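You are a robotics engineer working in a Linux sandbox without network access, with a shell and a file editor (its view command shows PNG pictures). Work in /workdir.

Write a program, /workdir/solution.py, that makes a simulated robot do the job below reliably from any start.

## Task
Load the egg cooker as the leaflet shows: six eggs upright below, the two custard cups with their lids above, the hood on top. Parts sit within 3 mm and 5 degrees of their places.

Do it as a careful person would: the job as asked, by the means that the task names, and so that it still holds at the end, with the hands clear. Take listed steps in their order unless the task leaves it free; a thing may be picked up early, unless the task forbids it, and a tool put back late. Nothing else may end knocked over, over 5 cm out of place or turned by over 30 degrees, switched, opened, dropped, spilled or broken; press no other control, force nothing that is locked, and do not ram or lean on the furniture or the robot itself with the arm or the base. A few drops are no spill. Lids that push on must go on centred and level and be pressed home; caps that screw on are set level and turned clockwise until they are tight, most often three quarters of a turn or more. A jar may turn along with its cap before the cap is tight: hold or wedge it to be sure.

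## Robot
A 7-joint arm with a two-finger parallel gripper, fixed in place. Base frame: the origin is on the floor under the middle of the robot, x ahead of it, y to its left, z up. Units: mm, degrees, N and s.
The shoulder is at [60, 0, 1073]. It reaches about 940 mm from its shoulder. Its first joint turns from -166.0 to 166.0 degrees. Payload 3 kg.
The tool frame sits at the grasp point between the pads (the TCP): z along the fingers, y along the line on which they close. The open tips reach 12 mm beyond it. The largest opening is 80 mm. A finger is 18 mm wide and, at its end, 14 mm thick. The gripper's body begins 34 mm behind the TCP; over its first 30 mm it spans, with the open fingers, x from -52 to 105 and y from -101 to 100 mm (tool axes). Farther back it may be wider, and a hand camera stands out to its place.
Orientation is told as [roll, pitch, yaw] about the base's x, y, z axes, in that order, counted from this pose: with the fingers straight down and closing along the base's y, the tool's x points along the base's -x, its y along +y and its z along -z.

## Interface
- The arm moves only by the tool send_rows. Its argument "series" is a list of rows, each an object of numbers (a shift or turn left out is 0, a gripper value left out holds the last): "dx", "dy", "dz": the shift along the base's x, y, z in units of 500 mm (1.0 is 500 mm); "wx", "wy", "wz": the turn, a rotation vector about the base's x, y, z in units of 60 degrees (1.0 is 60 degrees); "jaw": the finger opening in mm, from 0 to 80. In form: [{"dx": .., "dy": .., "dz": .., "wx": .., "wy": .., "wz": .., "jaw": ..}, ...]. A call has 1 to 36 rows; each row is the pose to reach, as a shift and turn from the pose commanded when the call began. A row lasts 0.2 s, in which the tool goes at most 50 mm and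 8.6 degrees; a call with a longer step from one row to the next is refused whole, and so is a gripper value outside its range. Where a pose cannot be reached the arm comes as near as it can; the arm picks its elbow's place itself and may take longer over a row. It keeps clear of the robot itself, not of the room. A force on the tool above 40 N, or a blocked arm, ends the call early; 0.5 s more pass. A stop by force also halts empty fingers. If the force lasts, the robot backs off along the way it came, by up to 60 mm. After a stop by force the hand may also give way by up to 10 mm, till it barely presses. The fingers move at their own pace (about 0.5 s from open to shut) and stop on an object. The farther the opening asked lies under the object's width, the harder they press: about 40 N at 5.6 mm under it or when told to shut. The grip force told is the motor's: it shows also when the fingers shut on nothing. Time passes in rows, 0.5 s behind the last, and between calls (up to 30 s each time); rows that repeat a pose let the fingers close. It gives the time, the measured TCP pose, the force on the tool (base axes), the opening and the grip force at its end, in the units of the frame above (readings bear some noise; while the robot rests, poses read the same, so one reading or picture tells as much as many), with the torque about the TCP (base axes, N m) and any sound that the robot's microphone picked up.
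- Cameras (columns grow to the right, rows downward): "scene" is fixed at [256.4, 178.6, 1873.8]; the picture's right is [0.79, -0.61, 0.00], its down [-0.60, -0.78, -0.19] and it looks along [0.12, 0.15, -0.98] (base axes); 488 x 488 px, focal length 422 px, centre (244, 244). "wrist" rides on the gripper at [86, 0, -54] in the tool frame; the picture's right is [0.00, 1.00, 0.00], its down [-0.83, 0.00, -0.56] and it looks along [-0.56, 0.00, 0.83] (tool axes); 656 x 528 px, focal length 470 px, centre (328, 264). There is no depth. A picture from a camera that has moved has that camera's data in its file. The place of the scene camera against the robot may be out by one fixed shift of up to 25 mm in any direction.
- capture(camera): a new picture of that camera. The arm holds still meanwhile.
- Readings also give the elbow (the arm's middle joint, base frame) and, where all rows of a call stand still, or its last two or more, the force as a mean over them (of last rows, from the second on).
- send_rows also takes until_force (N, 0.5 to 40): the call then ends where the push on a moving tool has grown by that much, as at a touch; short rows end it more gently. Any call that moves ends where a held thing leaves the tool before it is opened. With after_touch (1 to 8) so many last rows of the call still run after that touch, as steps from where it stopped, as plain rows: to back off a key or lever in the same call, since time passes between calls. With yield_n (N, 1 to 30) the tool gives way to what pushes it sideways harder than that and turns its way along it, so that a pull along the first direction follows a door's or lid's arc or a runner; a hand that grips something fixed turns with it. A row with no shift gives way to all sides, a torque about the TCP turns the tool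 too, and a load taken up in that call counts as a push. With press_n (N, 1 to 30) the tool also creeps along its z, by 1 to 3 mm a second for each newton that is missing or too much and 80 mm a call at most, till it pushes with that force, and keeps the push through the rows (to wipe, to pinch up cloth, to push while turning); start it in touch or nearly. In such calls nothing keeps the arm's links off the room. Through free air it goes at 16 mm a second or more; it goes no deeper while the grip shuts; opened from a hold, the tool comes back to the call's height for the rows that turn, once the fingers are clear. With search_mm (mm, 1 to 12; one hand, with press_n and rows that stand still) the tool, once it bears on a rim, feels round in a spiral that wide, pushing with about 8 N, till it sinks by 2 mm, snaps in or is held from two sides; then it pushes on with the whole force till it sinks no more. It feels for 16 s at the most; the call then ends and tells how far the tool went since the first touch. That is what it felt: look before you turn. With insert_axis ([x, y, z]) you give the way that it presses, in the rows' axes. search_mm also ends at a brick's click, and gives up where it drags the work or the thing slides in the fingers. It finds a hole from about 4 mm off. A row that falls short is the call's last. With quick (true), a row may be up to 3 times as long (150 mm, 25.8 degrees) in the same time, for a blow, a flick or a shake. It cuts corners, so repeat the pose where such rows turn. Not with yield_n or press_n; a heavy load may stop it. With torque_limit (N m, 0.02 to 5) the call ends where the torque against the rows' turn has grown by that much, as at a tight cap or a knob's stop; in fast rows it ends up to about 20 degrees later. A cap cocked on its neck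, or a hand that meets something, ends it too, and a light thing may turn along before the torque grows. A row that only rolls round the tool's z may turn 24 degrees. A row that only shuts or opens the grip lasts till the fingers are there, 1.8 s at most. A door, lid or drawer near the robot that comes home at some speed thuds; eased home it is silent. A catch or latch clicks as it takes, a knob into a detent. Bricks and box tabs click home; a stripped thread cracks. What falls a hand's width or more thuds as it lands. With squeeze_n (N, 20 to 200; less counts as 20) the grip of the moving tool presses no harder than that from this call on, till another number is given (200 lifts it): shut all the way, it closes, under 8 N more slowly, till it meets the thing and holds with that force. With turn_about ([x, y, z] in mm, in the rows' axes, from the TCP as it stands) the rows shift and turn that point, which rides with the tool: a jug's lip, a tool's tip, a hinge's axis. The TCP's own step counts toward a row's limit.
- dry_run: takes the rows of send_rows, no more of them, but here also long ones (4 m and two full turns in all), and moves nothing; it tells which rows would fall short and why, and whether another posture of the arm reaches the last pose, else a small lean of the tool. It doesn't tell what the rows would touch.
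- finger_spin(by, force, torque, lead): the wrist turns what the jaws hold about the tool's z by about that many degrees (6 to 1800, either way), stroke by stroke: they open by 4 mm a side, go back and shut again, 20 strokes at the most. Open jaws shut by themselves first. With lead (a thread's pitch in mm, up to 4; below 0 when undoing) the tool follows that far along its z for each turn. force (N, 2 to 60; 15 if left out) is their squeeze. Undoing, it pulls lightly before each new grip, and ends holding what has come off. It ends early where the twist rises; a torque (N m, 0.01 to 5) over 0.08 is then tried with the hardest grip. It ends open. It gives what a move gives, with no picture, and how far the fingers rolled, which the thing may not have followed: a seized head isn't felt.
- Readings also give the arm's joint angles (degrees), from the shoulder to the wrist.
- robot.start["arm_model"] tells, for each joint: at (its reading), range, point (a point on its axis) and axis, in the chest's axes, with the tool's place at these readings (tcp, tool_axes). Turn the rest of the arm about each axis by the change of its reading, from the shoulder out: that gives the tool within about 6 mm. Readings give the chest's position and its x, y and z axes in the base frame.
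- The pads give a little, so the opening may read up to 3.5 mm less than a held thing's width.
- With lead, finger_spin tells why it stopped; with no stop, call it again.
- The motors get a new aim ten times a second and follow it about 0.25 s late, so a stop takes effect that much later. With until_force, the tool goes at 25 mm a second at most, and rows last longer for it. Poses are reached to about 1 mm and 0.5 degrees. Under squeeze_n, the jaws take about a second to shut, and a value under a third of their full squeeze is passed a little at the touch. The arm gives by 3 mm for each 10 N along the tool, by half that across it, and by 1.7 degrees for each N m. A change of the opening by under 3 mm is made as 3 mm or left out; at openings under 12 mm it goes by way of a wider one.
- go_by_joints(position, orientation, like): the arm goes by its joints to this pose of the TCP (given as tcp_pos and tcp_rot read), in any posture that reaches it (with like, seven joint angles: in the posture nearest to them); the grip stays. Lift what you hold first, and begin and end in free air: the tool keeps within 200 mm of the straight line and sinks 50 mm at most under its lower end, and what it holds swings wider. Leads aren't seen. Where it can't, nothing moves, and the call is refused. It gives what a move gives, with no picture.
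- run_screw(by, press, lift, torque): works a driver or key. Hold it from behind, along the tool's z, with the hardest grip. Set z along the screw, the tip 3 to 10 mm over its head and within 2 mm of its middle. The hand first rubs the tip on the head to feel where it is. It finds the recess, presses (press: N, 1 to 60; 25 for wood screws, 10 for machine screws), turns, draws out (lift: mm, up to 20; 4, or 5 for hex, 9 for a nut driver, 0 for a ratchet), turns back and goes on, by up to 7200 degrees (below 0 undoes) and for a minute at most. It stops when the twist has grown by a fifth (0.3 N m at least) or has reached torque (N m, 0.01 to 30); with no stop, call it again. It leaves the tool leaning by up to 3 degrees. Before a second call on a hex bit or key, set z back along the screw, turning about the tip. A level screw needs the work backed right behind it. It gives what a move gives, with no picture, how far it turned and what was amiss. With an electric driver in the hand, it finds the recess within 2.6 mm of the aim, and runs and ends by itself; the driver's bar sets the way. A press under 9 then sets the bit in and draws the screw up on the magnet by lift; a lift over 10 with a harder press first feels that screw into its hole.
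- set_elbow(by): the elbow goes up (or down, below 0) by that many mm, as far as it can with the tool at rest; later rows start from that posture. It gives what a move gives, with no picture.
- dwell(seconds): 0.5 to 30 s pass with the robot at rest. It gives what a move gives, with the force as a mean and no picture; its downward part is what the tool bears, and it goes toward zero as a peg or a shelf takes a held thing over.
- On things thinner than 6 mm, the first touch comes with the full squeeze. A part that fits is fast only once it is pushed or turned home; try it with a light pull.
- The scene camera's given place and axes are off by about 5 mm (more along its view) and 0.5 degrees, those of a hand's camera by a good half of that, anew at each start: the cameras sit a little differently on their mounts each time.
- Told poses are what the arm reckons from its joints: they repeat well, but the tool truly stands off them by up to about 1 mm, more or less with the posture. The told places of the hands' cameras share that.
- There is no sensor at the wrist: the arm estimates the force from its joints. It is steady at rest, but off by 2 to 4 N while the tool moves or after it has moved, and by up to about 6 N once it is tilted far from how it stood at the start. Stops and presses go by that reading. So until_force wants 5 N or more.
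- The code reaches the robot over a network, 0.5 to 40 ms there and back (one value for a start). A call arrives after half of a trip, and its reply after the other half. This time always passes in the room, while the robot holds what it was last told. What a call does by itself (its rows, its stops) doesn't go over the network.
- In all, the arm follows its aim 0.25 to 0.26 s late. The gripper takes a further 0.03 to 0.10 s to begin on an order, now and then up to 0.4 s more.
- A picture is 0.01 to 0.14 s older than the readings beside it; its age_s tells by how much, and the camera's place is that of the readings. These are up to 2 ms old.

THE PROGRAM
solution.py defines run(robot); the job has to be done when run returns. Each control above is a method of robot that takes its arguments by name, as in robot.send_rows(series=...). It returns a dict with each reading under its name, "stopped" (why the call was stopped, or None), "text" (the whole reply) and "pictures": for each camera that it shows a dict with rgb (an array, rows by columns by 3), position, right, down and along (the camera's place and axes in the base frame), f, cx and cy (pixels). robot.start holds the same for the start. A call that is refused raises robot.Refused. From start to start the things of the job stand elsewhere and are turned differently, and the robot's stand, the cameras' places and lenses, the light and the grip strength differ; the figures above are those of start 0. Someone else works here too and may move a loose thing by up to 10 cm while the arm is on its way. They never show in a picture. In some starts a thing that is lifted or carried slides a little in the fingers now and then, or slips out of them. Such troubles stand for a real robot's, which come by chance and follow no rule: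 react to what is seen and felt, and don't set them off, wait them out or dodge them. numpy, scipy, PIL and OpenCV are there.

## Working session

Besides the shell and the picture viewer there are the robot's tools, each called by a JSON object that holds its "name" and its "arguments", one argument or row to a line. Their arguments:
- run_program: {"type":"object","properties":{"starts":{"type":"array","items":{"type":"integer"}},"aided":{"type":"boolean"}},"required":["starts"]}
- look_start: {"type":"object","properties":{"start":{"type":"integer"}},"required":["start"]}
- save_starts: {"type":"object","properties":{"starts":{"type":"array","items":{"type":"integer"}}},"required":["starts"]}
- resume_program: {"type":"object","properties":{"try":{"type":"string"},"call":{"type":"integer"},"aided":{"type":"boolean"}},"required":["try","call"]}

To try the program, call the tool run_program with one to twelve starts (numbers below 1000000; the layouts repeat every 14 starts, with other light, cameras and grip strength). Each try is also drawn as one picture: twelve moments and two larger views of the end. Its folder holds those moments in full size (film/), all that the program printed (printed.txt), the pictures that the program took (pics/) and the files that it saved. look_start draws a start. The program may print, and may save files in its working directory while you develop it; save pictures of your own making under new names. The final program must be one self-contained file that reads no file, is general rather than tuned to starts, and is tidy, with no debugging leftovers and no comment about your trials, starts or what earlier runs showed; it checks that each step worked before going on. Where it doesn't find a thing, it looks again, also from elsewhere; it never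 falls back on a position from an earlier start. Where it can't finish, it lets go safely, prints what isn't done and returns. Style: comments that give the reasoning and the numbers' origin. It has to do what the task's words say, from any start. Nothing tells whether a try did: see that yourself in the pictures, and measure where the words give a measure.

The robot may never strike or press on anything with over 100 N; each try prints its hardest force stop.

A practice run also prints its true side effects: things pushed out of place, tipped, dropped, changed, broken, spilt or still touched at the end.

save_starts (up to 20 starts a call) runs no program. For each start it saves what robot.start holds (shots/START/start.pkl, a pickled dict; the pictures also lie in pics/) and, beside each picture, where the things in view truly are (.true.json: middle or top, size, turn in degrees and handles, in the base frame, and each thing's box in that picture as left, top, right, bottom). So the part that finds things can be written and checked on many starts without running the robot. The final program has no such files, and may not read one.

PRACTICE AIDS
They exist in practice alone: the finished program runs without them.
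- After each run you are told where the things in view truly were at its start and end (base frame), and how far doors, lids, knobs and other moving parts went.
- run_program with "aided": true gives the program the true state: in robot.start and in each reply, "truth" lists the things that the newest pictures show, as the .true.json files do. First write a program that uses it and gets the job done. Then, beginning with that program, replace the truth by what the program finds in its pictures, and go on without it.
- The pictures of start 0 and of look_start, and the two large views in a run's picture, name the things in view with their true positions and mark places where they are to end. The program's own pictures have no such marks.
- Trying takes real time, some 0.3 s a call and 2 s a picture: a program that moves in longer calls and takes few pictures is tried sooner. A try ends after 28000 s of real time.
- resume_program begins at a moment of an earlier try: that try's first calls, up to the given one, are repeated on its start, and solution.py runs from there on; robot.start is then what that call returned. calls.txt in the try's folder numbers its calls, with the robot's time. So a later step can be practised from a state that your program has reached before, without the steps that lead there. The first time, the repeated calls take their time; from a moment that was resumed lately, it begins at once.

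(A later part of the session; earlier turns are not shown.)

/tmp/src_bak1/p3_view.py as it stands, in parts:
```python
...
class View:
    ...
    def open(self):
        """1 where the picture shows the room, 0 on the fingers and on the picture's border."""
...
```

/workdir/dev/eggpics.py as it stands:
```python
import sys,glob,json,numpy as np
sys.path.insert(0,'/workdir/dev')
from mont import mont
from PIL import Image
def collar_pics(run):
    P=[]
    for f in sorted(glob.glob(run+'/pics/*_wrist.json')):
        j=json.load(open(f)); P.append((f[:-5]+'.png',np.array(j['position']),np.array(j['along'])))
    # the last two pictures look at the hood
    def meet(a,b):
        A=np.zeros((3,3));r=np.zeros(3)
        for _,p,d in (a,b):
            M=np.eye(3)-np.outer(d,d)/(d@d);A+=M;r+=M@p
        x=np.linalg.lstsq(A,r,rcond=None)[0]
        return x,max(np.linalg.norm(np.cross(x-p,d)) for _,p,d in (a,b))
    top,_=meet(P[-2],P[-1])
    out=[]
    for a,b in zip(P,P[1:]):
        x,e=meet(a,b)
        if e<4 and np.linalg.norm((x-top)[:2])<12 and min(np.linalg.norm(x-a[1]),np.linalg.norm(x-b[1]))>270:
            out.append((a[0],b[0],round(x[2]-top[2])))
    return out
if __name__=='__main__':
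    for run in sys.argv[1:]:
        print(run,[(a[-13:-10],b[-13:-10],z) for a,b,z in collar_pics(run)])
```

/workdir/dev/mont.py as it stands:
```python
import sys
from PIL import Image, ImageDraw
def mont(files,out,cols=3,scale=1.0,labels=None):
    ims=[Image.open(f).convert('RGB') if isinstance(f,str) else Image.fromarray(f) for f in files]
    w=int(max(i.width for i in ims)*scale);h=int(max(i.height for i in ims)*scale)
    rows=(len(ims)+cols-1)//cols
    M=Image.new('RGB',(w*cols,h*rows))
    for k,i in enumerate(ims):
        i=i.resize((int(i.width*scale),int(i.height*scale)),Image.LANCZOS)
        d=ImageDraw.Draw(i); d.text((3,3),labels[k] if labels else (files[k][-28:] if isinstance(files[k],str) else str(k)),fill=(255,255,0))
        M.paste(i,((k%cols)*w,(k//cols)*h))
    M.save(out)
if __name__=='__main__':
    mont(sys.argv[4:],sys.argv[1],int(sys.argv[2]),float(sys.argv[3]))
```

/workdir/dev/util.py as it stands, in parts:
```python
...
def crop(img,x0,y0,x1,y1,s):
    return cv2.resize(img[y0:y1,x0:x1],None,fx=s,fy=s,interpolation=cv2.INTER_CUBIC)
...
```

{"name": "run_program", "arguments": {
  "starts": [1010,1011,1012,1013,1014,1015,1016]
}}

```text
start 1010: the program ran to its end; ended at 849 s after 377 calls; force stops 0; side effects: none; picture: runs/029_start1010/film.png
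truly, at the start (base frame, mm): egg rack middle [98.0, 515.0, 769.0], turned -45.0 degrees; egg middle [477.0, 84.0, 782.0], turned -45.0 degrees; egg middle [632.0, 301.0, 776.0], turned -136.0 degrees; egg middle [521.0, 40.0, 782.0], turned -45.0 degrees; egg middle [418.0, 111.0, 776.0], turned 140.0 degrees; egg middle [607.0, -123.0, 762.0], turned 80.0 degrees; egg middle [656.0, -60.0, 762.0], turned -121.0 degrees; steam collar middle [200.0, 726.0, 777.0], turned 154.0 degrees; cup shelf middle [310.0, 281.0, 766.0], turned -45.0 degrees; custard cup middle [350.0, 544.0, 768.0], turned 121.0 degrees; cup lid middle [200.0, 407.0, 761.0], turned -4.0 degrees; custard cup middle [547.0, 292.0, 768.0], turned -45.0 degrees; cup lid middle [494.0, 221.0, 761.0], turned 105.0 degrees; steam hood middle [713.0, 158.0, 793.0], turned 121.0 degrees
truly, at the end (base frame, mm): egg rack middle [424.0, 394.0, 815.0], turned -45.0 degrees; egg middle [446.0, 329.0, 814.0], turned -6.0 degrees; steam collar middle [423.0, 395.0, 831.0], turned 135.0 degrees; cup shelf middle [424.0, 395.0, 869.0], turned -45.0 degrees; custard cup middle [387.0, 432.0, 875.0], turned 91.0 degrees; cup lid middle [387.0, 432.0, 902.0], turned -49.0 degrees; custard cup middle [461.0, 358.0, 875.0], turned -90.0 degrees; cup lid middle [460.0, 358.0, 902.0], turned 60.0 degrees; steam hood middle [424.0, 395.0, 900.0], turned 135.0 degrees; egg cooker middle [420.0, 392.0, 778.0], turned -45.0 degrees; black work board middle [380.0, 352.0, 752.0], turned -45.0 degrees
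the cooker is loaded

start 1011: the program ran to its end; ended at 914 s after 398 calls; force stops 0; side effects: none; picture: runs/029_start1011/film.png
truly, at the start (base frame, mm): egg rack middle [168.0, 646.0, 769.0], turned 131.0 degrees; egg middle [750.0, -40.0, 762.0], turned 84.0 degrees; egg middle [663.0, 199.0, 782.0], turned -45.0 degrees; egg middle [663.0, 111.0, 782.0], turned -45.0 degrees; egg middle [500.0, 207.0, 776.0], turned -147.0 degrees; egg middle [706.0, 67.0, 782.0], turned -45.0 degrees; egg middle [853.0, 61.0, 761.0], turned -168.0 degrees; steam collar middle [351.0, 747.0, 779.0], turned -54.0 degrees; cup shelf middle [451.0, 352.0, 766.0], turned -45.0 degrees; custard cup middle [462.0, 589.0, 768.0], turned -45.0 degrees; cup lid middle [255.0, 444.0, 760.0], turned -92.0 degrees; custard cup middle [688.0, 363.0, 768.0], turned -45.0 degrees; cup lid middle [609.0, 260.0, 761.0], turned 20.0 degrees; steam hood middle [869.0, 243.0, 793.0], turned 68.0 degrees; black work board middle [522.0, 423.0, 752.0], turned -45.0 degrees; egg cooker middle [561.0, 462.0, 778.0], turned -45.0 degrees
truly, at the end (base frame, mm): egg rack middle [565.0, 465.0, 815.0], turned 135.0 degrees; egg middle [499.0, 487.0, 815.0], turned 135.0 degrees; egg middle [543.0, 443.0, 813.0], turned -120.0 degrees; egg middle [587.0, 399.0, 814.0], turned -10.0 degrees; steam collar middle [564.0, 466.0, 831.0], turned -45.0 degrees; cup shelf middle [565.0, 465.0, 869.0], turned -45.0 degrees; custard cup middle [602.0, 428.0, 875.0], turned 90.0 degrees; cup lid middle [603.0, 428.0, 902.0], turned -49.0 degrees; custard cup middle [528.0, 502.0, 875.0], turned -75.0 degrees; cup lid middle [528.0, 503.0, 902.0], turned 65.0 degrees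; steam hood middle [565.0, 465.0, 900.0], turned 135.0 degrees
the cooker is loaded

start 1012: the program ran to its end; ended at 807 s after 353 calls; force stops 0; side effects: none; picture: runs/029_start1012/film.png
truly, at the start (base frame, mm): egg rack middle [204.0, 550.0, 769.0], turned -45.0 degrees; egg middle [741.0, -25.0, 762.0], turned 178.0 degrees; egg middle [627.0, 163.0, 782.0], turned -45.0 degrees; egg middle [627.0, 76.0, 782.0], turned -45.0 degrees; egg middle [695.0, 243.0, 776.0], turned -125.0 degrees; egg middle [518.0, 141.0, 776.0], turned 113.0 degrees; egg middle [715.0, 76.0, 782.0], turned -45.0 degrees; steam collar middle [319.0, 757.0, 778.0], turned -43.0 degrees; cup shelf middle [416.0, 317.0, 766.0], turned -45.0 degrees; custard cup middle [426.0, 554.0, 768.0], turned -45.0 degrees; cup lid middle [344.0, 474.0, 761.0], turned -55.0 degrees; custard cup middle [732.0, 343.0, 768.0], turned 140.0 degrees; cup lid middle [557.0, 232.0, 761.0], turned -45.0 degrees; steam hood middle [858.0, 161.0, 792.0], turned 92.0 degrees; black work board middle [486.0, 387.0, 752.0], turned -45.0 degrees; egg cooker middle [526.0, 427.0, 778.0], turned -45.0 degrees
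truly, at the end (base frame, mm): egg rack middle [530.0, 430.0, 815.0], turned -45.0 degrees; steam collar middle [529.0, 430.0, 831.0], turned -45.0 degrees; cup shelf middle [528.0, 430.0, 869.0], turned -45.0 degrees; custard cup middle [565.0, 392.0, 875.0], turned 75.0 degrees; cup lid middle [565.0, 392.0, 902.0], turned 5.0 degrees; custard cup middle [491.0, 466.0, 875.0], turned 141.0 degrees; cup lid middle [492.0, 466.0, 902.0], turned -4.0 degrees; steam hood middle [528.0, 430.0, 900.0], turned 135.0 degrees; egg cooker middle [526.0, 427.0, 778.0], turned -45.0 degrees; black work board middle [487.0, 388.0, 752.0], turned -45.0 degrees
the cooker is loaded

start 1013: the program ran to its end; ended at 759 s after 326 calls; force stops 0; side effects: none; picture: runs/029_start1013/film.png
truly, at the start (base frame, mm): egg rack middle [239.0, 585.0, 769.0], turned -45.0 degrees; egg middle [619.0, 155.0, 781.0], turned -45.0 degrees; egg middle [663.0, 199.0, 781.0], turned -45.0 degrees; egg middle [663.0, 111.0, 781.0], turned -45.0 degrees; egg middle [706.0, 155.0, 781.0], turned -45.0 degrees; egg middle [706.0, 67.0, 781.0], turned -45.0 degrees; egg middle [661.0, 312.0, 776.0], turned 36.0 degrees; steam collar middle [367.0, 743.0, 779.0], turned -112.0 degrees; cup shelf middle [451.0, 352.0, 766.0], turned -45.0 degrees; custard cup middle [424.0, 581.0, 768.0], turned -154.0 degrees; cup lid middle [321.0, 450.0, 761.0], turned -3.0 degrees; custard cup middle [855.0, 146.0, 768.0], turned -42.0 degrees; cup lid middle [559.0, 239.0, 761.0], turned 57.0 degrees; steam hood middle [829.0, 291.0, 793.0], turned 47.0 degrees
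truly, at the end (base frame, mm): egg rack middle [566.0, 465.0, 815.0], turned -45.0 degrees; egg middle [500.0, 487.0, 813.0], turned 0.0 degrees; egg middle [588.0, 399.0, 813.0], turned -29.0 degrees; egg middle [544.0, 443.0, 813.0], turned 120.0 degrees; steam collar middle [564.0, 466.0, 831.0], turned -45.0 degrees; cup shelf middle [565.0, 466.0, 869.0], turned -45.0 degrees; custard cup middle [601.0, 429.0, 875.0], turned -49.0 degrees; cup lid middle [528.0, 502.0, 902.0], turned -3.0 degrees; custard cup middle [528.0, 502.0, 875.0], turned -117.0 degrees; cup lid middle [601.0, 428.0, 902.0], turned 72.0 degrees; steam hood middle [564.0, 466.0, 900.0], turned 135.0 degrees
the cooker is loaded

start 1014: the program ran to its end; ended at 808 s after 347 calls; force stops 0; side effects: none; picture: runs/029_start1014/film.png
truly, at the start (base frame, mm): egg rack middle [168.0, 515.0, 769.0], turned -45.0 degrees; egg middle [548.0, 84.0, 781.0], turned -45.0 degrees; egg middle [479.0, 110.0, 776.0], turned 178.0 degrees; egg middle [592.0, 40.0, 781.0], turned -45.0 degrees; egg middle [636.0, 84.0, 781.0], turned -45.0 degrees; egg middle [636.0, -4.0, 781.0], turned -45.0 degrees; egg middle [721.0, -57.0, 762.0], turned -166.0 degrees; steam collar middle [289.0, 635.0, 779.0], turned -45.0 degrees; cup shelf middle [380.0, 281.0, 766.0], turned -45.0 degrees; custard cup middle [391.0, 518.0, 768.0], turned -45.0 degrees; cup lid middle [264.0, 400.0, 761.0], turned -27.0 degrees; custard cup middle [619.0, 274.0, 768.0], turned 129.0 degrees; cup lid middle [552.0, 210.0, 761.0], turned -51.0 degrees; steam hood middle [798.0, 193.0, 793.0], turned 9.0 degrees; black work board middle [451.0, 352.0, 752.0], turned -45.0 degrees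; egg cooker middle [491.0, 392.0, 778.0], turned -45.0 degrees
truly, at the end (base frame, mm): egg rack middle [494.0, 394.0, 815.0], turned -45.0 degrees; egg middle [516.0, 329.0, 813.0], turned 0.0 degrees; steam collar middle [493.0, 395.0, 831.0], turned -45.0 degrees; cup shelf middle [494.0, 394.0, 869.0], turned -46.0 degrees; custard cup middle [530.0, 357.0, 875.0], turned 74.0 degrees; cup lid middle [530.0, 357.0, 902.0], turned -87.0 degrees; custard cup middle [457.0, 432.0, 875.0], turned 113.0 degrees; cup lid middle [457.0, 431.0, 902.0], turned -22.0 degrees; steam hood middle [493.0, 394.0, 900.0], turned 135.0 degrees; egg cooker middle [491.0, 392.0, 778.0], turned -45.0 degrees; black work board middle [451.0, 352.0, 752.0], turned -45.0 degrees
the cooker is loaded

start 1015: the program ran to its end; ended at 812 s after 358 calls; force stops 0; side effects: none; picture: runs/029_start1015/film.png
truly, at the start (base frame, mm): egg rack middle [133.0, 479.0, 769.0], turned -45.0 degrees; egg middle [652.0, 190.0, 776.0], turned -12.0 degrees; egg middle [669.0, -116.0, 762.0], turned 55.0 degrees; egg middle [556.0, 5.0, 781.0], turned -45.0 degrees; egg middle [600.0, 49.0, 781.0], turned -45.0 degrees; egg middle [600.0, -39.0, 781.0], turned -45.0 degrees; egg middle [644.0, 5.0, 781.0], turned -45.0 degrees; steam collar middle [238.0, 660.0, 779.0], turned 5.0 degrees; cup shelf middle [345.0, 246.0, 766.0], turned -45.0 degrees; custard cup middle [402.0, 525.0, 768.0], turned 156.0 degrees; cup lid middle [295.0, 432.0, 761.0], turned -147.0 degrees; custard cup middle [545.0, 197.0, 768.0], turned 49.0 degrees; cup lid middle [426.0, 106.0, 761.0], turned 26.0 degrees; steam hood middle [780.0, 138.0, 792.0], turned -138.0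 degrees
truly, at the end (base frame, mm): egg rack middle [459.0, 359.0, 815.0], turned -45.0 degrees; egg middle [481.0, 294.0, 813.0], turned -90.0 degrees; steam collar middle [459.0, 359.0, 831.0], turned -45.0 degrees; cup shelf middle [458.0, 360.0, 869.0], turned -45.0 degrees; custard cup middle [495.0, 323.0, 875.0], turned -83.0 degrees; cup lid middle [496.0, 323.0, 902.0], turned -71.0 degrees; custard cup middle [421.0, 396.0, 875.0], turned 49.0 degrees; cup lid middle [421.0, 396.0, 902.0], turned 41.0 degrees; steam hood middle [459.0, 358.0, 900.0], turned -45.0 degrees; egg cooker middle [455.0, 356.0, 778.0], turned -45.0 degrees; black work board middle [416.0, 317.0, 752.0], turned -45.0 degrees
the cooker is loaded

start 1016: the program ran to its end; ended at 949 s after 409 calls; force stops 0; side effects: none; picture: runs/029_start1016/film.png
truly, at the start (base frame, mm): egg rack middle [133.0, 621.0, 769.0], turned -45.0 degrees; egg middle [513.0, 190.0, 782.0], turned -45.0 degrees; egg middle [650.0, 4.0, 762.0], turned 36.0 degrees; egg middle [556.0, 146.0, 782.0], turned -45.0 degrees; egg middle [724.0, 96.0, 762.0], turned -139.0 degrees; egg middle [600.0, 103.0, 782.0], turned -45.0 degrees; egg middle [529.0, 304.0, 776.0], turned -162.0 degrees; steam collar middle [219.0, 813.0, 779.0], turned 116.0 degrees; cup shelf middle [345.0, 387.0, 766.0], turned -45.0 degrees; custard cup middle [368.0, 638.0, 768.0], turned 102.0 degrees; cup lid middle [286.0, 540.0, 761.0], turned 45.0 degrees; custard cup middle [582.0, 398.0, 768.0], turned -45.0 degrees; cup lid middle [474.0, 251.0, 761.0], turned 28.0 degrees; steam hood middle [763.0, 325.0, 793.0], turned -88.0 degrees; egg cooker middle [455.0, 498.0, 778.0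], turned -45.0 degrees; black work board middle [416.0, 458.0, 752.0], turned -45.0 degrees
truly, at the end (base frame, mm): egg rack middle [458.0, 500.0, 815.0], turned -45.0 degrees; egg middle [480.0, 434.0, 814.0], turned 139.0 degrees; egg middle [436.0, 478.0, 814.0], turned 140.0 degrees; steam collar middle [458.0, 501.0, 831.0], turned 135.0 degrees; cup shelf middle [458.0, 502.0, 869.0], turned -46.0 degrees; custard cup middle [495.0, 464.0, 875.0], turned -138.0 degrees; cup lid middle [495.0, 463.0, 902.0], turned 90.0 degrees; custard cup middle [422.0, 538.0, 875.0], turned -26.0 degrees; cup lid middle [421.0, 538.0, 902.0], turned 43.0 degrees; steam hood middle [458.0, 500.0, 900.0], turned -46.0 degrees; egg cooker middle [455.0, 498.0, 778.0], turned -45.0 degrees; black work board middle [416.0, 458.0, 752.0], turned -45.0 degrees
the cup was moved
the cooker is loaded
```

{"name": "run_program", "arguments": {
  "starts": [1017,1018,1019,1020,1021,1022,1023]
}}

```text
start 1017: the program ran to its end; ended at 846 s after 371 calls; force stops 0; side effects: none; picture: runs/030_start1017/film.png
truly, at the start (base frame, mm): egg rack middle [137.0, 665.0, 769.0], turned -42.0 degrees; egg middle [548.0, 226.0, 782.0], turned -45.0 degrees; egg middle [592.0, 269.0, 782.0], turned -45.0 degrees; egg middle [664.0, 375.0, 776.0], turned -45.0 degrees; egg middle [569.0, 372.0, 776.0], turned -99.0 degrees; egg middle [636.0, 138.0, 782.0], turned -45.0 degrees; egg middle [749.0, 94.0, 762.0], turned 27.0 degrees; steam collar middle [248.0, 838.0, 779.0], turned 155.0 degrees; cup shelf middle [380.0, 423.0, 766.0], turned -45.0 degrees; custard cup middle [400.0, 716.0, 768.0], turned -7.0 degrees; cup lid middle [232.0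, 501.0, 761.0], turned 158.0 degrees; custard cup middle [647.0, 450.0, 768.0], turned 134.0 degrees; cup lid middle [467.0, 247.0, 761.0], turned -135.0 degrees; steam hood middle [834.0, 321.0, 792.0], turned -176.0 degrees; black work board middle [451.0, 494.0, 752.0], turned -45.0 degrees; egg cooker middle [491.0, 533.0, 778.0], turned -45.0 degrees
truly, at the end (base frame, mm): egg rack middle [494.0, 536.0, 815.0], turned -45.0 degrees; egg middle [428.0, 558.0, 813.0], turned 60.0 degrees; egg middle [516.0, 471.0, 814.0], turned -98.0 degrees; egg middle [472.0, 515.0, 814.0], turned -175.0 degrees; steam collar middle [494.0, 537.0, 831.0], turned 135.0 degrees; cup shelf middle [494.0, 537.0, 869.0], turned -45.0 degrees; custard cup middle [457.0, 574.0, 875.0], turned -82.0 degrees; cup lid middle [531.0, 499.0, 902.0], turned 143.0 degrees; custard cup middle [531.0, 500.0, 875.0], turned 58.0 degrees; cup lid middle [457.0, 573.0, 902.0], turned -105.0 degrees; steam hood middle [494.0, 536.0, 900.0], turned -45.0 degrees
the cooker is loaded

start 1018: the program ran to its end; ended at 788 s after 349 calls; force stops 0; side effects: none; picture: runs/030_start1018/film.png
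truly, at the start (base frame, mm): egg rack middle [98.0, 656.0, 769.0], turned -45.0 degrees; egg middle [378.0, 298.0, 776.0], turned 65.0 degrees; egg middle [510.0, 381.0, 776.0], turned 134.0 degrees; egg middle [660.0, 231.0, 776.0], turned -57.0 degrees; egg middle [565.0, 226.0, 781.0], turned -45.0 degrees; egg middle [622.0, 49.0, 762.0], turned -155.0 degrees; egg middle [609.0, 182.0, 781.0], turned -45.0 degrees; steam collar middle [196.0, 805.0, 779.0], turned -55.0 degrees; cup shelf middle [310.0, 423.0, 766.0], turned -45.0 degrees; custard cup middle [311.0, 643.0, 768.0], turned 131.0 degrees; cup lid middle [243.0, 597.0, 761.0], turned 160.0 degrees; custard cup middle [569.0, 433.0, 768.0], turned -135.0 degrees; cup lid middle [451.0, 338.0, 761.0], turned -45.0 degrees; steam hood middle [714.0, 346.0, 793.0], turned -67.0 degrees; black work board middle [380.0, 494.0, 752.0], turned -45.0 degrees; egg cooker middle [420.0, 533.0, 778.0], turned -45.0 degrees
truly, at the end (base frame, mm): egg rack middle [423.0, 537.0, 815.0], turned -45.0 degrees; egg middle [402.0, 515.0, 814.0], turned 59.0 degrees; egg middle [446.0, 471.0, 815.0], turned -106.0 degrees; steam collar middle [423.0, 536.0, 831.0], turned -45.0 degrees; cup shelf middle [422.0, 537.0, 869.0], turned -45.0 degrees; custard cup middle [459.0, 500.0, 875.0], turned -124.0 degrees; cup lid middle [386.0, 573.0, 902.0], turned -97.0 degrees; custard cup middle [386.0, 573.0, 875.0], turned -149.0 degrees; cup lid middle [460.0, 500.0, 902.0], turned 14.0 degrees; steam hood middle [423.0, 536.0, 900.0], turned -45.0 degrees; egg cooker middle [420.0, 533.0, 778.0], turned -45.0 degrees; black work board middle [380.0, 494.0, 752.0], turned -45.0 degrees
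the cooker is loaded

start 1019: the program ran to its end; ended at 781 s after 348 calls; force stops 0; side effects: none; picture: runs/030_start1019/film.png
truly, at the start (base frame, mm): egg rack middle [133.0, 550.0, 769.0], turned -45.0 degrees; egg middle [513.0, 119.0, 782.0], turned -45.0 degrees; egg middle [556.0, 163.0, 782.0], turned -45.0 degrees; egg middle [556.0, 76.0, 782.0], turned -45.0 degrees; egg middle [685.0, -55.0, 761.0], turned -95.0 degrees; egg middle [600.0, 32.0, 782.0], turned -45.0 degrees; egg middle [528.0, 223.0, 776.0], turned -59.0 degrees; steam collar middle [253.0, 670.0, 779.0], turned -45.0 degrees; cup shelf middle [345.0, 317.0, 766.0], turned -45.0 degrees; custard cup middle [356.0, 554.0, 768.0], turned -45.0 degrees; cup lid middle [260.0, 458.0, 761.0], turned -45.0 degrees; custard cup middle [625.0, 284.0, 768.0], turned 66.0 degrees; cup lid middle [402.0, 165.0, 761.0], turned 62.0 degrees; steam hood middle [753.0, 156.0, 793.0], turned 28.0 degrees
truly, at the end (base frame, mm): egg rack middle [457.0, 430.0, 815.0], turned -45.0 degrees; egg middle [479.0, 364.0, 814.0], turned -6.0 degrees; steam collar middle [458.0, 430.0, 831.0], turned -45.0 degrees; cup shelf middle [458.0, 430.0, 869.0], turned -45.0 degrees; custard cup middle [421.0, 467.0, 875.0], turned 104.0 degrees; cup lid middle [494.0, 393.0, 902.0], turned -90.0 degrees; custard cup middle [495.0, 393.0, 875.0], turned 66.0 degrees; cup lid middle [421.0, 467.0, 902.0], turned 92.0 degrees; steam hood middle [458.0, 430.0, 900.0], turned 134.0 degrees; egg cooker middle [455.0, 427.0, 778.0], turned -45.0 degrees; black work board middle [416.0, 387.0, 752.0], turned -45.0 degrees
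the cooker is loaded

start 1020: the program ran to its end; ended at 1048 s after 468 calls; force stops 0; side effects: none; picture: runs/030_start1020/film.png
truly, at the start (base frame, mm): egg rack middle [133.0, 621.0, 769.0], turned -45.0 degrees; egg middle [513.0, 190.0, 781.0], turned -45.0 degrees; egg middle [699.0, 39.0, 761.0], turned 4.0 degrees; egg middle [683.0, 355.0, 776.0], turned 157.0 degrees; egg middle [600.0, 190.0, 781.0], turned -45.0 degrees; egg middle [728.0, 79.0, 762.0], turned 49.0 degrees; egg middle [644.0, 146.0, 781.0], turned -45.0 degrees; steam collar middle [256.0, 802.0, 779.0], turned -165.0 degrees; cup shelf middle [345.0, 387.0, 766.0], turned -45.0 degrees; custard cup middle [332.0, 596.0, 768.0], turned -110.0 degrees; cup lid middle [262.0, 548.0, 761.0], turned 45.0 degrees; custard cup middle [619.0, 429.0, 768.0], turned 103.0 degrees; cup lid middle [486.0, 290.0, 761.0], turned 149.0 degrees; steam hood middle [757.0, 215.0, 793.0], turned 124.0 degrees; black work board middle [416.0, 458.0, 752.0], turned -45.0 degrees; egg cooker middle [455.0, 498.0, 778.0], turned -45.0 degrees
truly, at the end (base frame, mm): egg rack middle [458.0, 501.0, 815.0], turned -45.0 degrees; egg middle [480.0, 435.0, 815.0], turned -105.0 degrees; steam collar middle [458.0, 502.0, 831.0], turned 135.0 degrees; cup shelf middle [459.0, 501.0, 869.0], turned -45.0 degrees; custard cup middle [495.0, 464.0, 875.0], turned -5.0 degrees; cup lid middle [495.0, 463.0, 902.0], turned 0.0 degrees; custard cup middle [421.0, 538.0, 875.0], turned 59.0 degrees; cup lid middle [421.0, 538.0, 902.0], turned 149.0 degrees; steam hood middle [458.0, 501.0, 900.0], turned 135.0 degrees; egg cooker middle [455.0, 498.0, 778.0], turned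 -45.0 degrees; black work board middle [416.0, 458.0, 752.0], turned -45.0 degrees
the arm was stopped: stopped in row 4: the held thing left the tool; the commanded pose is now the measured one
the arm was stopped: stopped in row 9: the held thing left the tool; the commanded pose is now the measured one
the cooker is loaded

start 1021: the program ran to its end; ended at 808 s after 355 calls; force stops 0; side effects: none; picture: runs/030_start1021/film.png
truly, at the start (base frame, mm): egg rack middle [129.0, 757.0, 769.0], turned -41.0 degrees; egg middle [725.0, 155.0, 776.0], turned -104.0 degrees; egg middle [495.0, 303.0, 776.0], turned -173.0 degrees; egg middle [605.0, 419.0, 776.0], turned -44.0 degrees; egg middle [671.0, 261.0, 782.0], turned -45.0 degrees; egg middle [689.0, 344.0, 776.0], turned 91.0 degrees; egg middle [770.0, 250.0, 776.0], turned 126.0 degrees; steam collar middle [324.0, 812.0, 779.0], turned -45.0 degrees; cup shelf middle [402.0, 449.0, 766.0], turned 140.0 degrees; custard cup middle [426.0, 695.0, 768.0], turned -45.0 degrees; cup lid middle [346.0, 630.0, 761.0], turned -50.0 degrees; custard cup middle [653.0, 469.0, 768.0], turned -45.0 degrees; cup lid middle [557.0, 373.0, 761.0], turned -45.0 degrees; steam hood middle [832.0, 430.0, 793.0], turned -123.0 degrees
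truly, at the end (base frame, mm): egg rack middle [530.0, 572.0, 815.0], turned -45.0 degrees; egg middle [508.0, 550.0, 814.0], turned -84.0 degrees; egg middle [464.0, 594.0, 815.0], turned 16.0 degrees; egg middle [552.0, 506.0, 814.0], turned 147.0 degrees; steam collar middle [530.0, 571.0, 831.0], turned -45.0 degrees; cup shelf middle [530.0, 572.0, 869.0], turned 135.0 degrees; custard cup middle [493.0, 608.0, 875.0], turned 90.0 degrees; cup lid middle [493.0, 608.0, 902.0], turned 55.0 degrees; steam hood middle [530.0, 572.0, 900.0], turned -45.0 degrees
the cooker is loaded

start 1022: the program ran to its end; ended at 795 s after 352 calls; force stops 0; side effects: none; picture: runs/030_start1022/film.png
truly, at the start (base frame, mm): egg rack middle [53.0, 583.0, 769.0], turned 142.0 degrees; egg middle [390.0, 185.0, 776.0], turned 98.0 degrees; egg middle [521.0, 199.0, 782.0], turned -45.0 degrees; egg middle [745.0, 99.0, 762.0], turned -3.0 degrees; egg middle [608.0, 375.0, 776.0], turned 108.0 degrees; egg middle [570.0, 6.0, 776.0], turned 46.0 degrees; egg middle [609.0, 111.0, 782.0], turned -45.0 degrees; steam collar middle [233.0, 784.0, 778.0], turned 175.0 degrees; cup shelf middle [310.0, 352.0, 766.0], turned -45.0 degrees; custard cup middle [320.0, 589.0, 768.0], turned -45.0 degrees; cup lid middle [153.0, 403.0, 760.0], turned -122.0 degrees; custard cup middle [510.0, 323.0, 768.0], turned -24.0 degrees; cup lid middle [453.0, 242.0, 761.0], turned 52.0 degrees; steam hood middle [742.0, 289.0, 793.0], turned 29.0 degrees; black work board middle [380.0, 423.0, 752.0], turned -45.0 degrees; egg cooker middle [420.0, 462.0, 778.0], turned -45.0 degrees
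truly, at the end (base frame, mm): egg rack middle [424.0, 465.0, 815.0], turned 135.0 degrees; egg middle [402.0, 443.0, 814.0], turned 83.0 degrees; egg middle [445.0, 400.0, 813.0], turned -30.0 degrees; steam collar middle [423.0, 466.0, 831.0], turned 135.0 degrees; cup shelf middle [423.0, 466.0, 869.0], turned -45.0 degrees; custard cup middle [386.0, 502.0, 875.0], turned 106.0 degrees; cup lid middle [386.0, 501.0, 902.0], turned -107.0 degrees; custard cup middle [460.0, 429.0, 875.0], turned -53.0 degrees; cup lid middle [460.0, 429.0, 902.0], turned 52.0 degrees; steam hood middle [423.0, 466.0, 900.0], turned 135.0 degrees; egg cooker middle [420.0, 462.0, 778.0], turned -45.0 degrees; black work board middle [380.0, 423.0, 752.0], turned -45.0 degrees
the cooker is loaded

start 1023: the program ran to its end; ended at 918 s after 411 calls; force stops 0; side effects: none; picture: runs/030_start1023/film.png
truly, at the start (base frame, mm): egg rack middle [98.0, 515.0, 769.0], turned -45.0 degrees; egg middle [477.0, 84.0, 782.0], turned -45.0 degrees; egg middle [494.0, 202.0, 776.0], turned -71.0 degrees; egg middle [752.0, 20.0, 762.0], turned 31.0 degrees; egg middle [633.0, 94.0, 776.0], turned -163.0 degrees; egg middle [565.0, -4.0, 782.0], turned -45.0 degrees; egg middle [600.0, 166.0, 776.0], turned 42.0 degrees; steam collar middle [231.0, 684.0, 779.0], turned -131.0 degrees; cup shelf middle [310.0, 281.0, 766.0], turned -45.0 degrees; custard cup middle [264.0, 508.0, 768.0], turned -68.0 degrees; cup lid middle [174.0, 378.0, 761.0], turned 10.0 degrees; custard cup middle [547.0, 292.0, 768.0], turned -45.0 degrees; cup lid middle [402.0, 121.0, 761.0], turned -34.0 degrees; steam hood middle [743.0, 251.0, 793.0], turned -114.0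 degrees; black work board middle [380.0, 352.0, 752.0], turned -45.0 degrees; egg cooker middle [420.0, 392.0, 778.0], turned -45.0 degrees
truly, at the end (base frame, mm): egg rack middle [424.0, 395.0, 815.0], turned -45.0 degrees; egg middle [445.0, 329.0, 814.0], turned -36.0 degrees; egg middle [402.0, 373.0, 813.0], turned -120.0 degrees; egg middle [402.0, 461.0, 814.0], turned -24.0 degrees; egg middle [358.0, 417.0, 814.0], turned 87.0 degrees; steam collar middle [424.0, 394.0, 831.0], turned -45.0 degrees; cup shelf middle [424.0, 395.0, 869.0], turned -45.0 degrees; custard cup middle [461.0, 357.0, 875.0], turned 22.0 degrees; cup lid middle [460.0, 358.0, 902.0], turned -34.0 degrees; custard cup middle [386.0, 432.0, 875.0], turned -75.0 degrees; cup lid middle [387.0, 432.0, 902.0], turned -3.0 degrees; steam hood middle [424.0, 394.0, 900.0], turned -45.0 degrees; egg cooker middle [420.0, 392.0, 778.0], turned -45.0 degrees; black work board middle [380.0, 352.0, 752.0], turned -45.0 degrees
the egg was moved
the cooker is loaded
```

```bash
cd /workdir && cat > dev/endm.py <<'EOF'
import sys,numpy as np
sys.path.insert(0,'/workdir/dev')
from eggpics import collar_pics
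from mont import mont
from PIL import Image
ims=[];lab=[]
for run in sys.argv[2:]:
    P=collar_pics(run)
    for f,box in ((P[-3][1],(108,100,548,430)),(P[-1][1],(108,60,548,390))):
        ims.append(np.array(Image.open(f).convert('RGB').crop(box)));lab.append(run[-4:]+' '+f[-13:-10])
mont(ims,sys.argv[1],6,0.72,lab)
EOF
python dev/endm.py /tmp/end.png runs/028_start* runs/029_start* runs/030_start*; grep go_by_joints runs/030_start1020/calls.txt | awk '$1>30' | tr '\n' ';'; grep capture runs/030_start1020/calls.txt | awk '{printf "%s ", $1}'; echo; grep capture runs/028_start1003/calls.txt | awk '{printf "%s ", $1}'
```

```text
90 189.4 s go_by_joints;233 515.1 s go_by_joints;468 1048.0 s go_by_joints;3 5 7 9 11 13 15 17 19 21 23 25 27 29 31 33 35 37 39 52 54 56 58 60 72 75 77 79 81 92 94 96 98 100 112 114 116 118 120 133 135 137 139 141 153 155 157 159 162 174 176 178 180 182 193 195 197 199 201 215 217 219 221 224 235 237 239 241 243 254 256 258 260 262 274 276 278 280 282 295 297 299 301 303 317 319 321 323 326 339 341 343 345 347 359 361 363 365 367 379 381 383 385 388 401 403 405 407 409 421 423 425 427 429 441 443 445 447 450 464 466 
3 5 7 9 11 13 15 17 19 21 23 25 27 30 32 34 36 38 40 51 53 55 57 59 72 74 76 78 81 93 95 97 99 101 113 116 118 120 122 134 136 138 140 142 155 157 159 161 163 176 178 180 182 185 197 199 201 203 205 217 220 222 224 226 239 241 243 245 247 259 261 263 265 268 280 282 284 286 289 300 302 304 306 308 320 322 324 326 328 341 343 345 347 349 362 364 366 368 370 384 386 
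```

View /tmp/end.png

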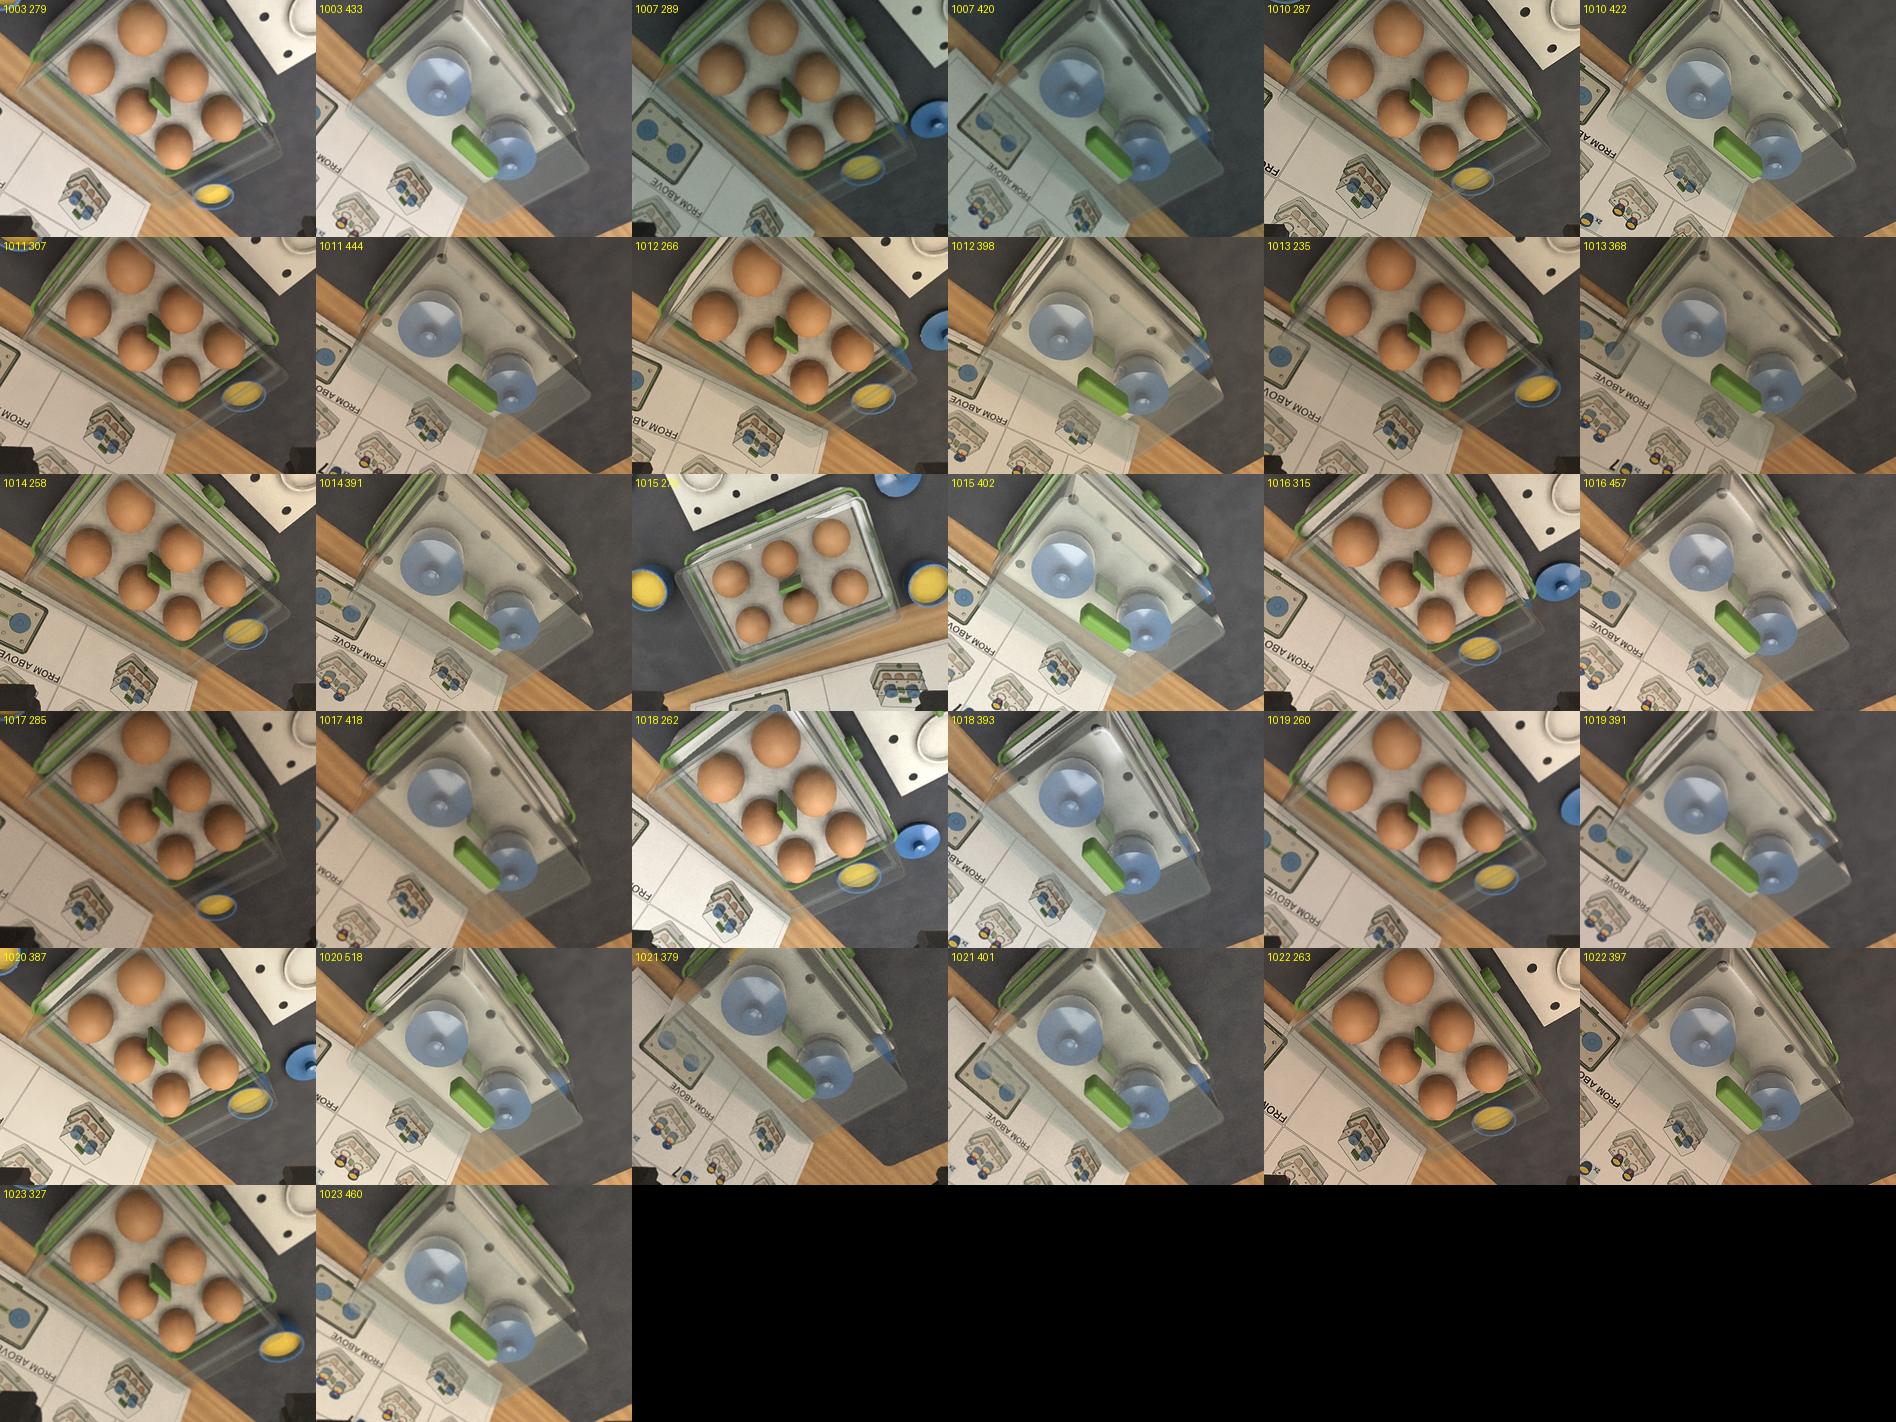

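```bash
cd /workdir && python dev/eggpics.py runs/030_start1021 runs/029_start1015; python - <<'EOF'
import sys,glob
sys.path.insert(0,'/workdir/dev')
from mont import mont
from eggpics import collar_pics
def pics(run,want):
    caps=[int(l.split()[0]) for l in open(run+'/calls.txt') if l.strip().endswith('capture')]
    m=dict(zip(caps,sorted(glob.glob(run+'/pics/*_wrist.png'))[1:]))
    return [(m[w],f'{run[-4:]} call {w}') for w in want]
P=collar_pics('runs/030_start1021')
c=[p for p in P if -80<p[2]<-60][0]
L=pics('runs/030_start1020',[81,92,224,235])+pics('runs/028_start1003',[40,51,289,300])+[(c[0],'1021 eggs'),(c[1],'1021 eggs'),(P[-3][0],'1021 first hood'),(P[-1][0],'1021 last hood')]
mont([f for f,_ in L],'/tmp/sl.png',4,0.62,[l for _,l in L])
EOF
```

```text
runs/030_start1021 [('065', '067', -127), ('237', '239', -75), ('259', '261', -71), ('376', '379', 2), ('381', '383', 2), ('399', '401', 0)]
runs/029_start1015 [('029', '031', -141), ('064', '067', -127), ('261', '264', -75), ('267', '270', -72), ('290', '292', -69), ('399', '402', 0)]
```

View /tmp/sl.png

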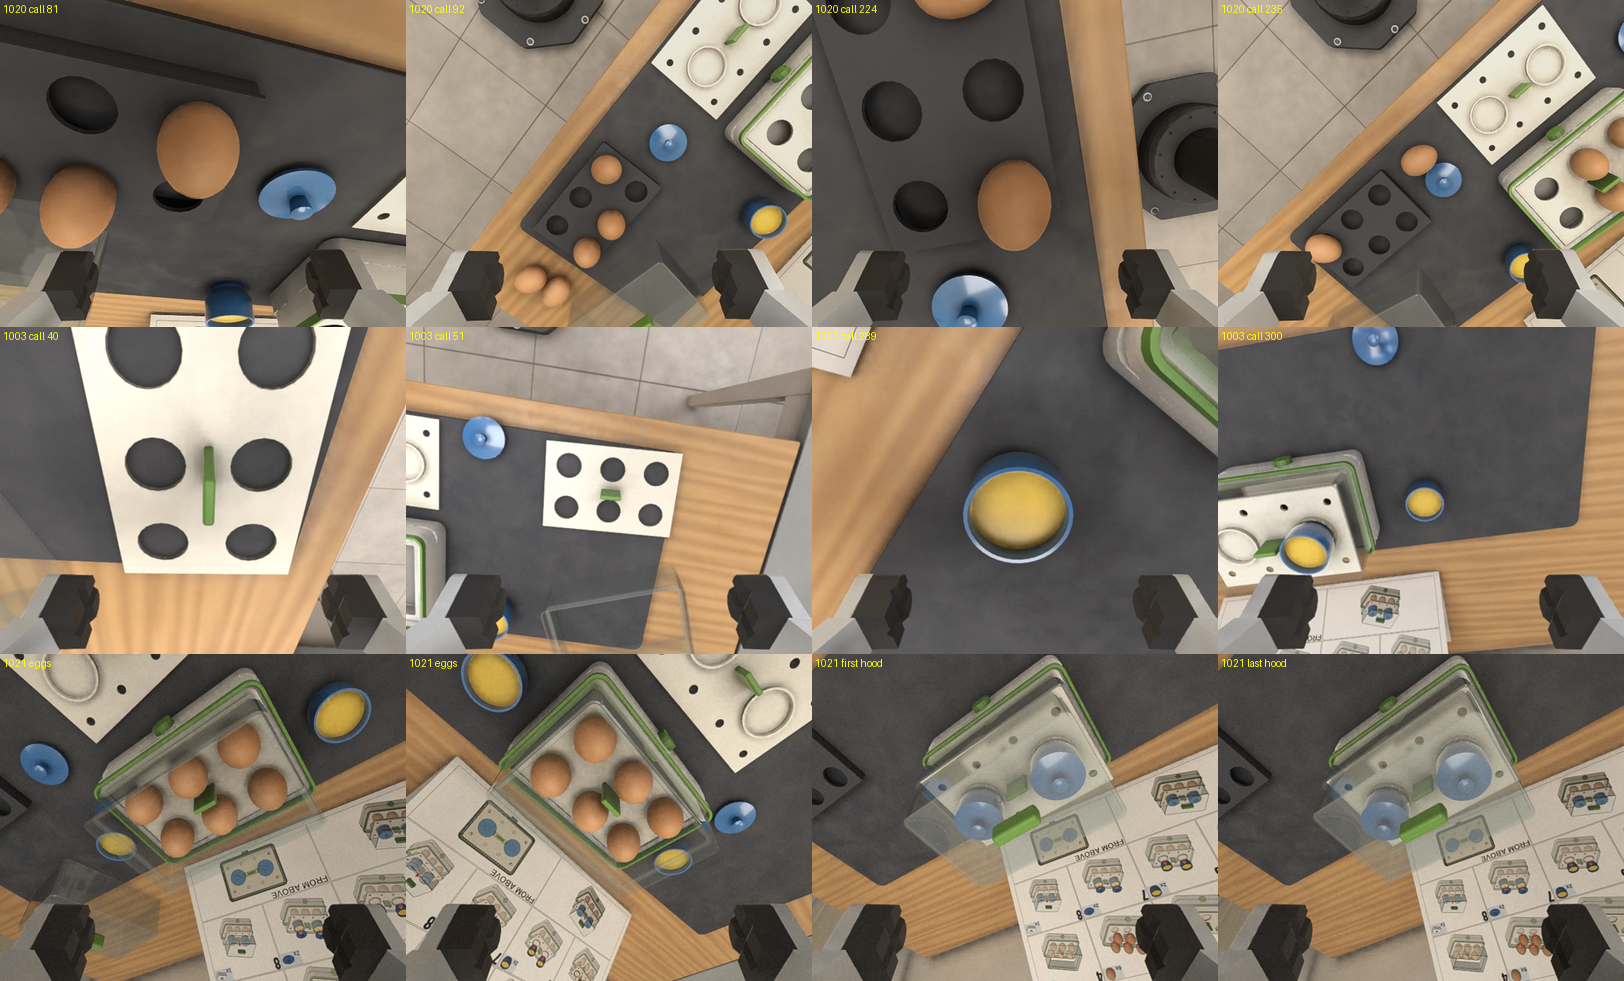

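```bash
cd /workdir && md5sum solution.py runs/030_start1023/solution.py runs/029_start1010/solution.py runs/028_start1003/solution.py; grep -n -i -E "open\(|pickle|truth|imwrite|\.save|start [0-9]|debug|TODO" solution.py; grep -n "print(" solution.py
```

```text
f041e6362165640398db0f8262589038  solution.py
f041e6362165640398db0f8262589038  runs/030_start1023/solution.py
f041e6362165640398db0f8262589038  runs/029_start1010/solution.py
f041e6362165640398db0f8262589038  runs/028_start1003/solution.py
1740:            print(trouble)
1769:            print(trouble)
1772:    print("not loaded: " + ", ".join(job.undone()) if job.undone() else "the cooker is loaded")
```

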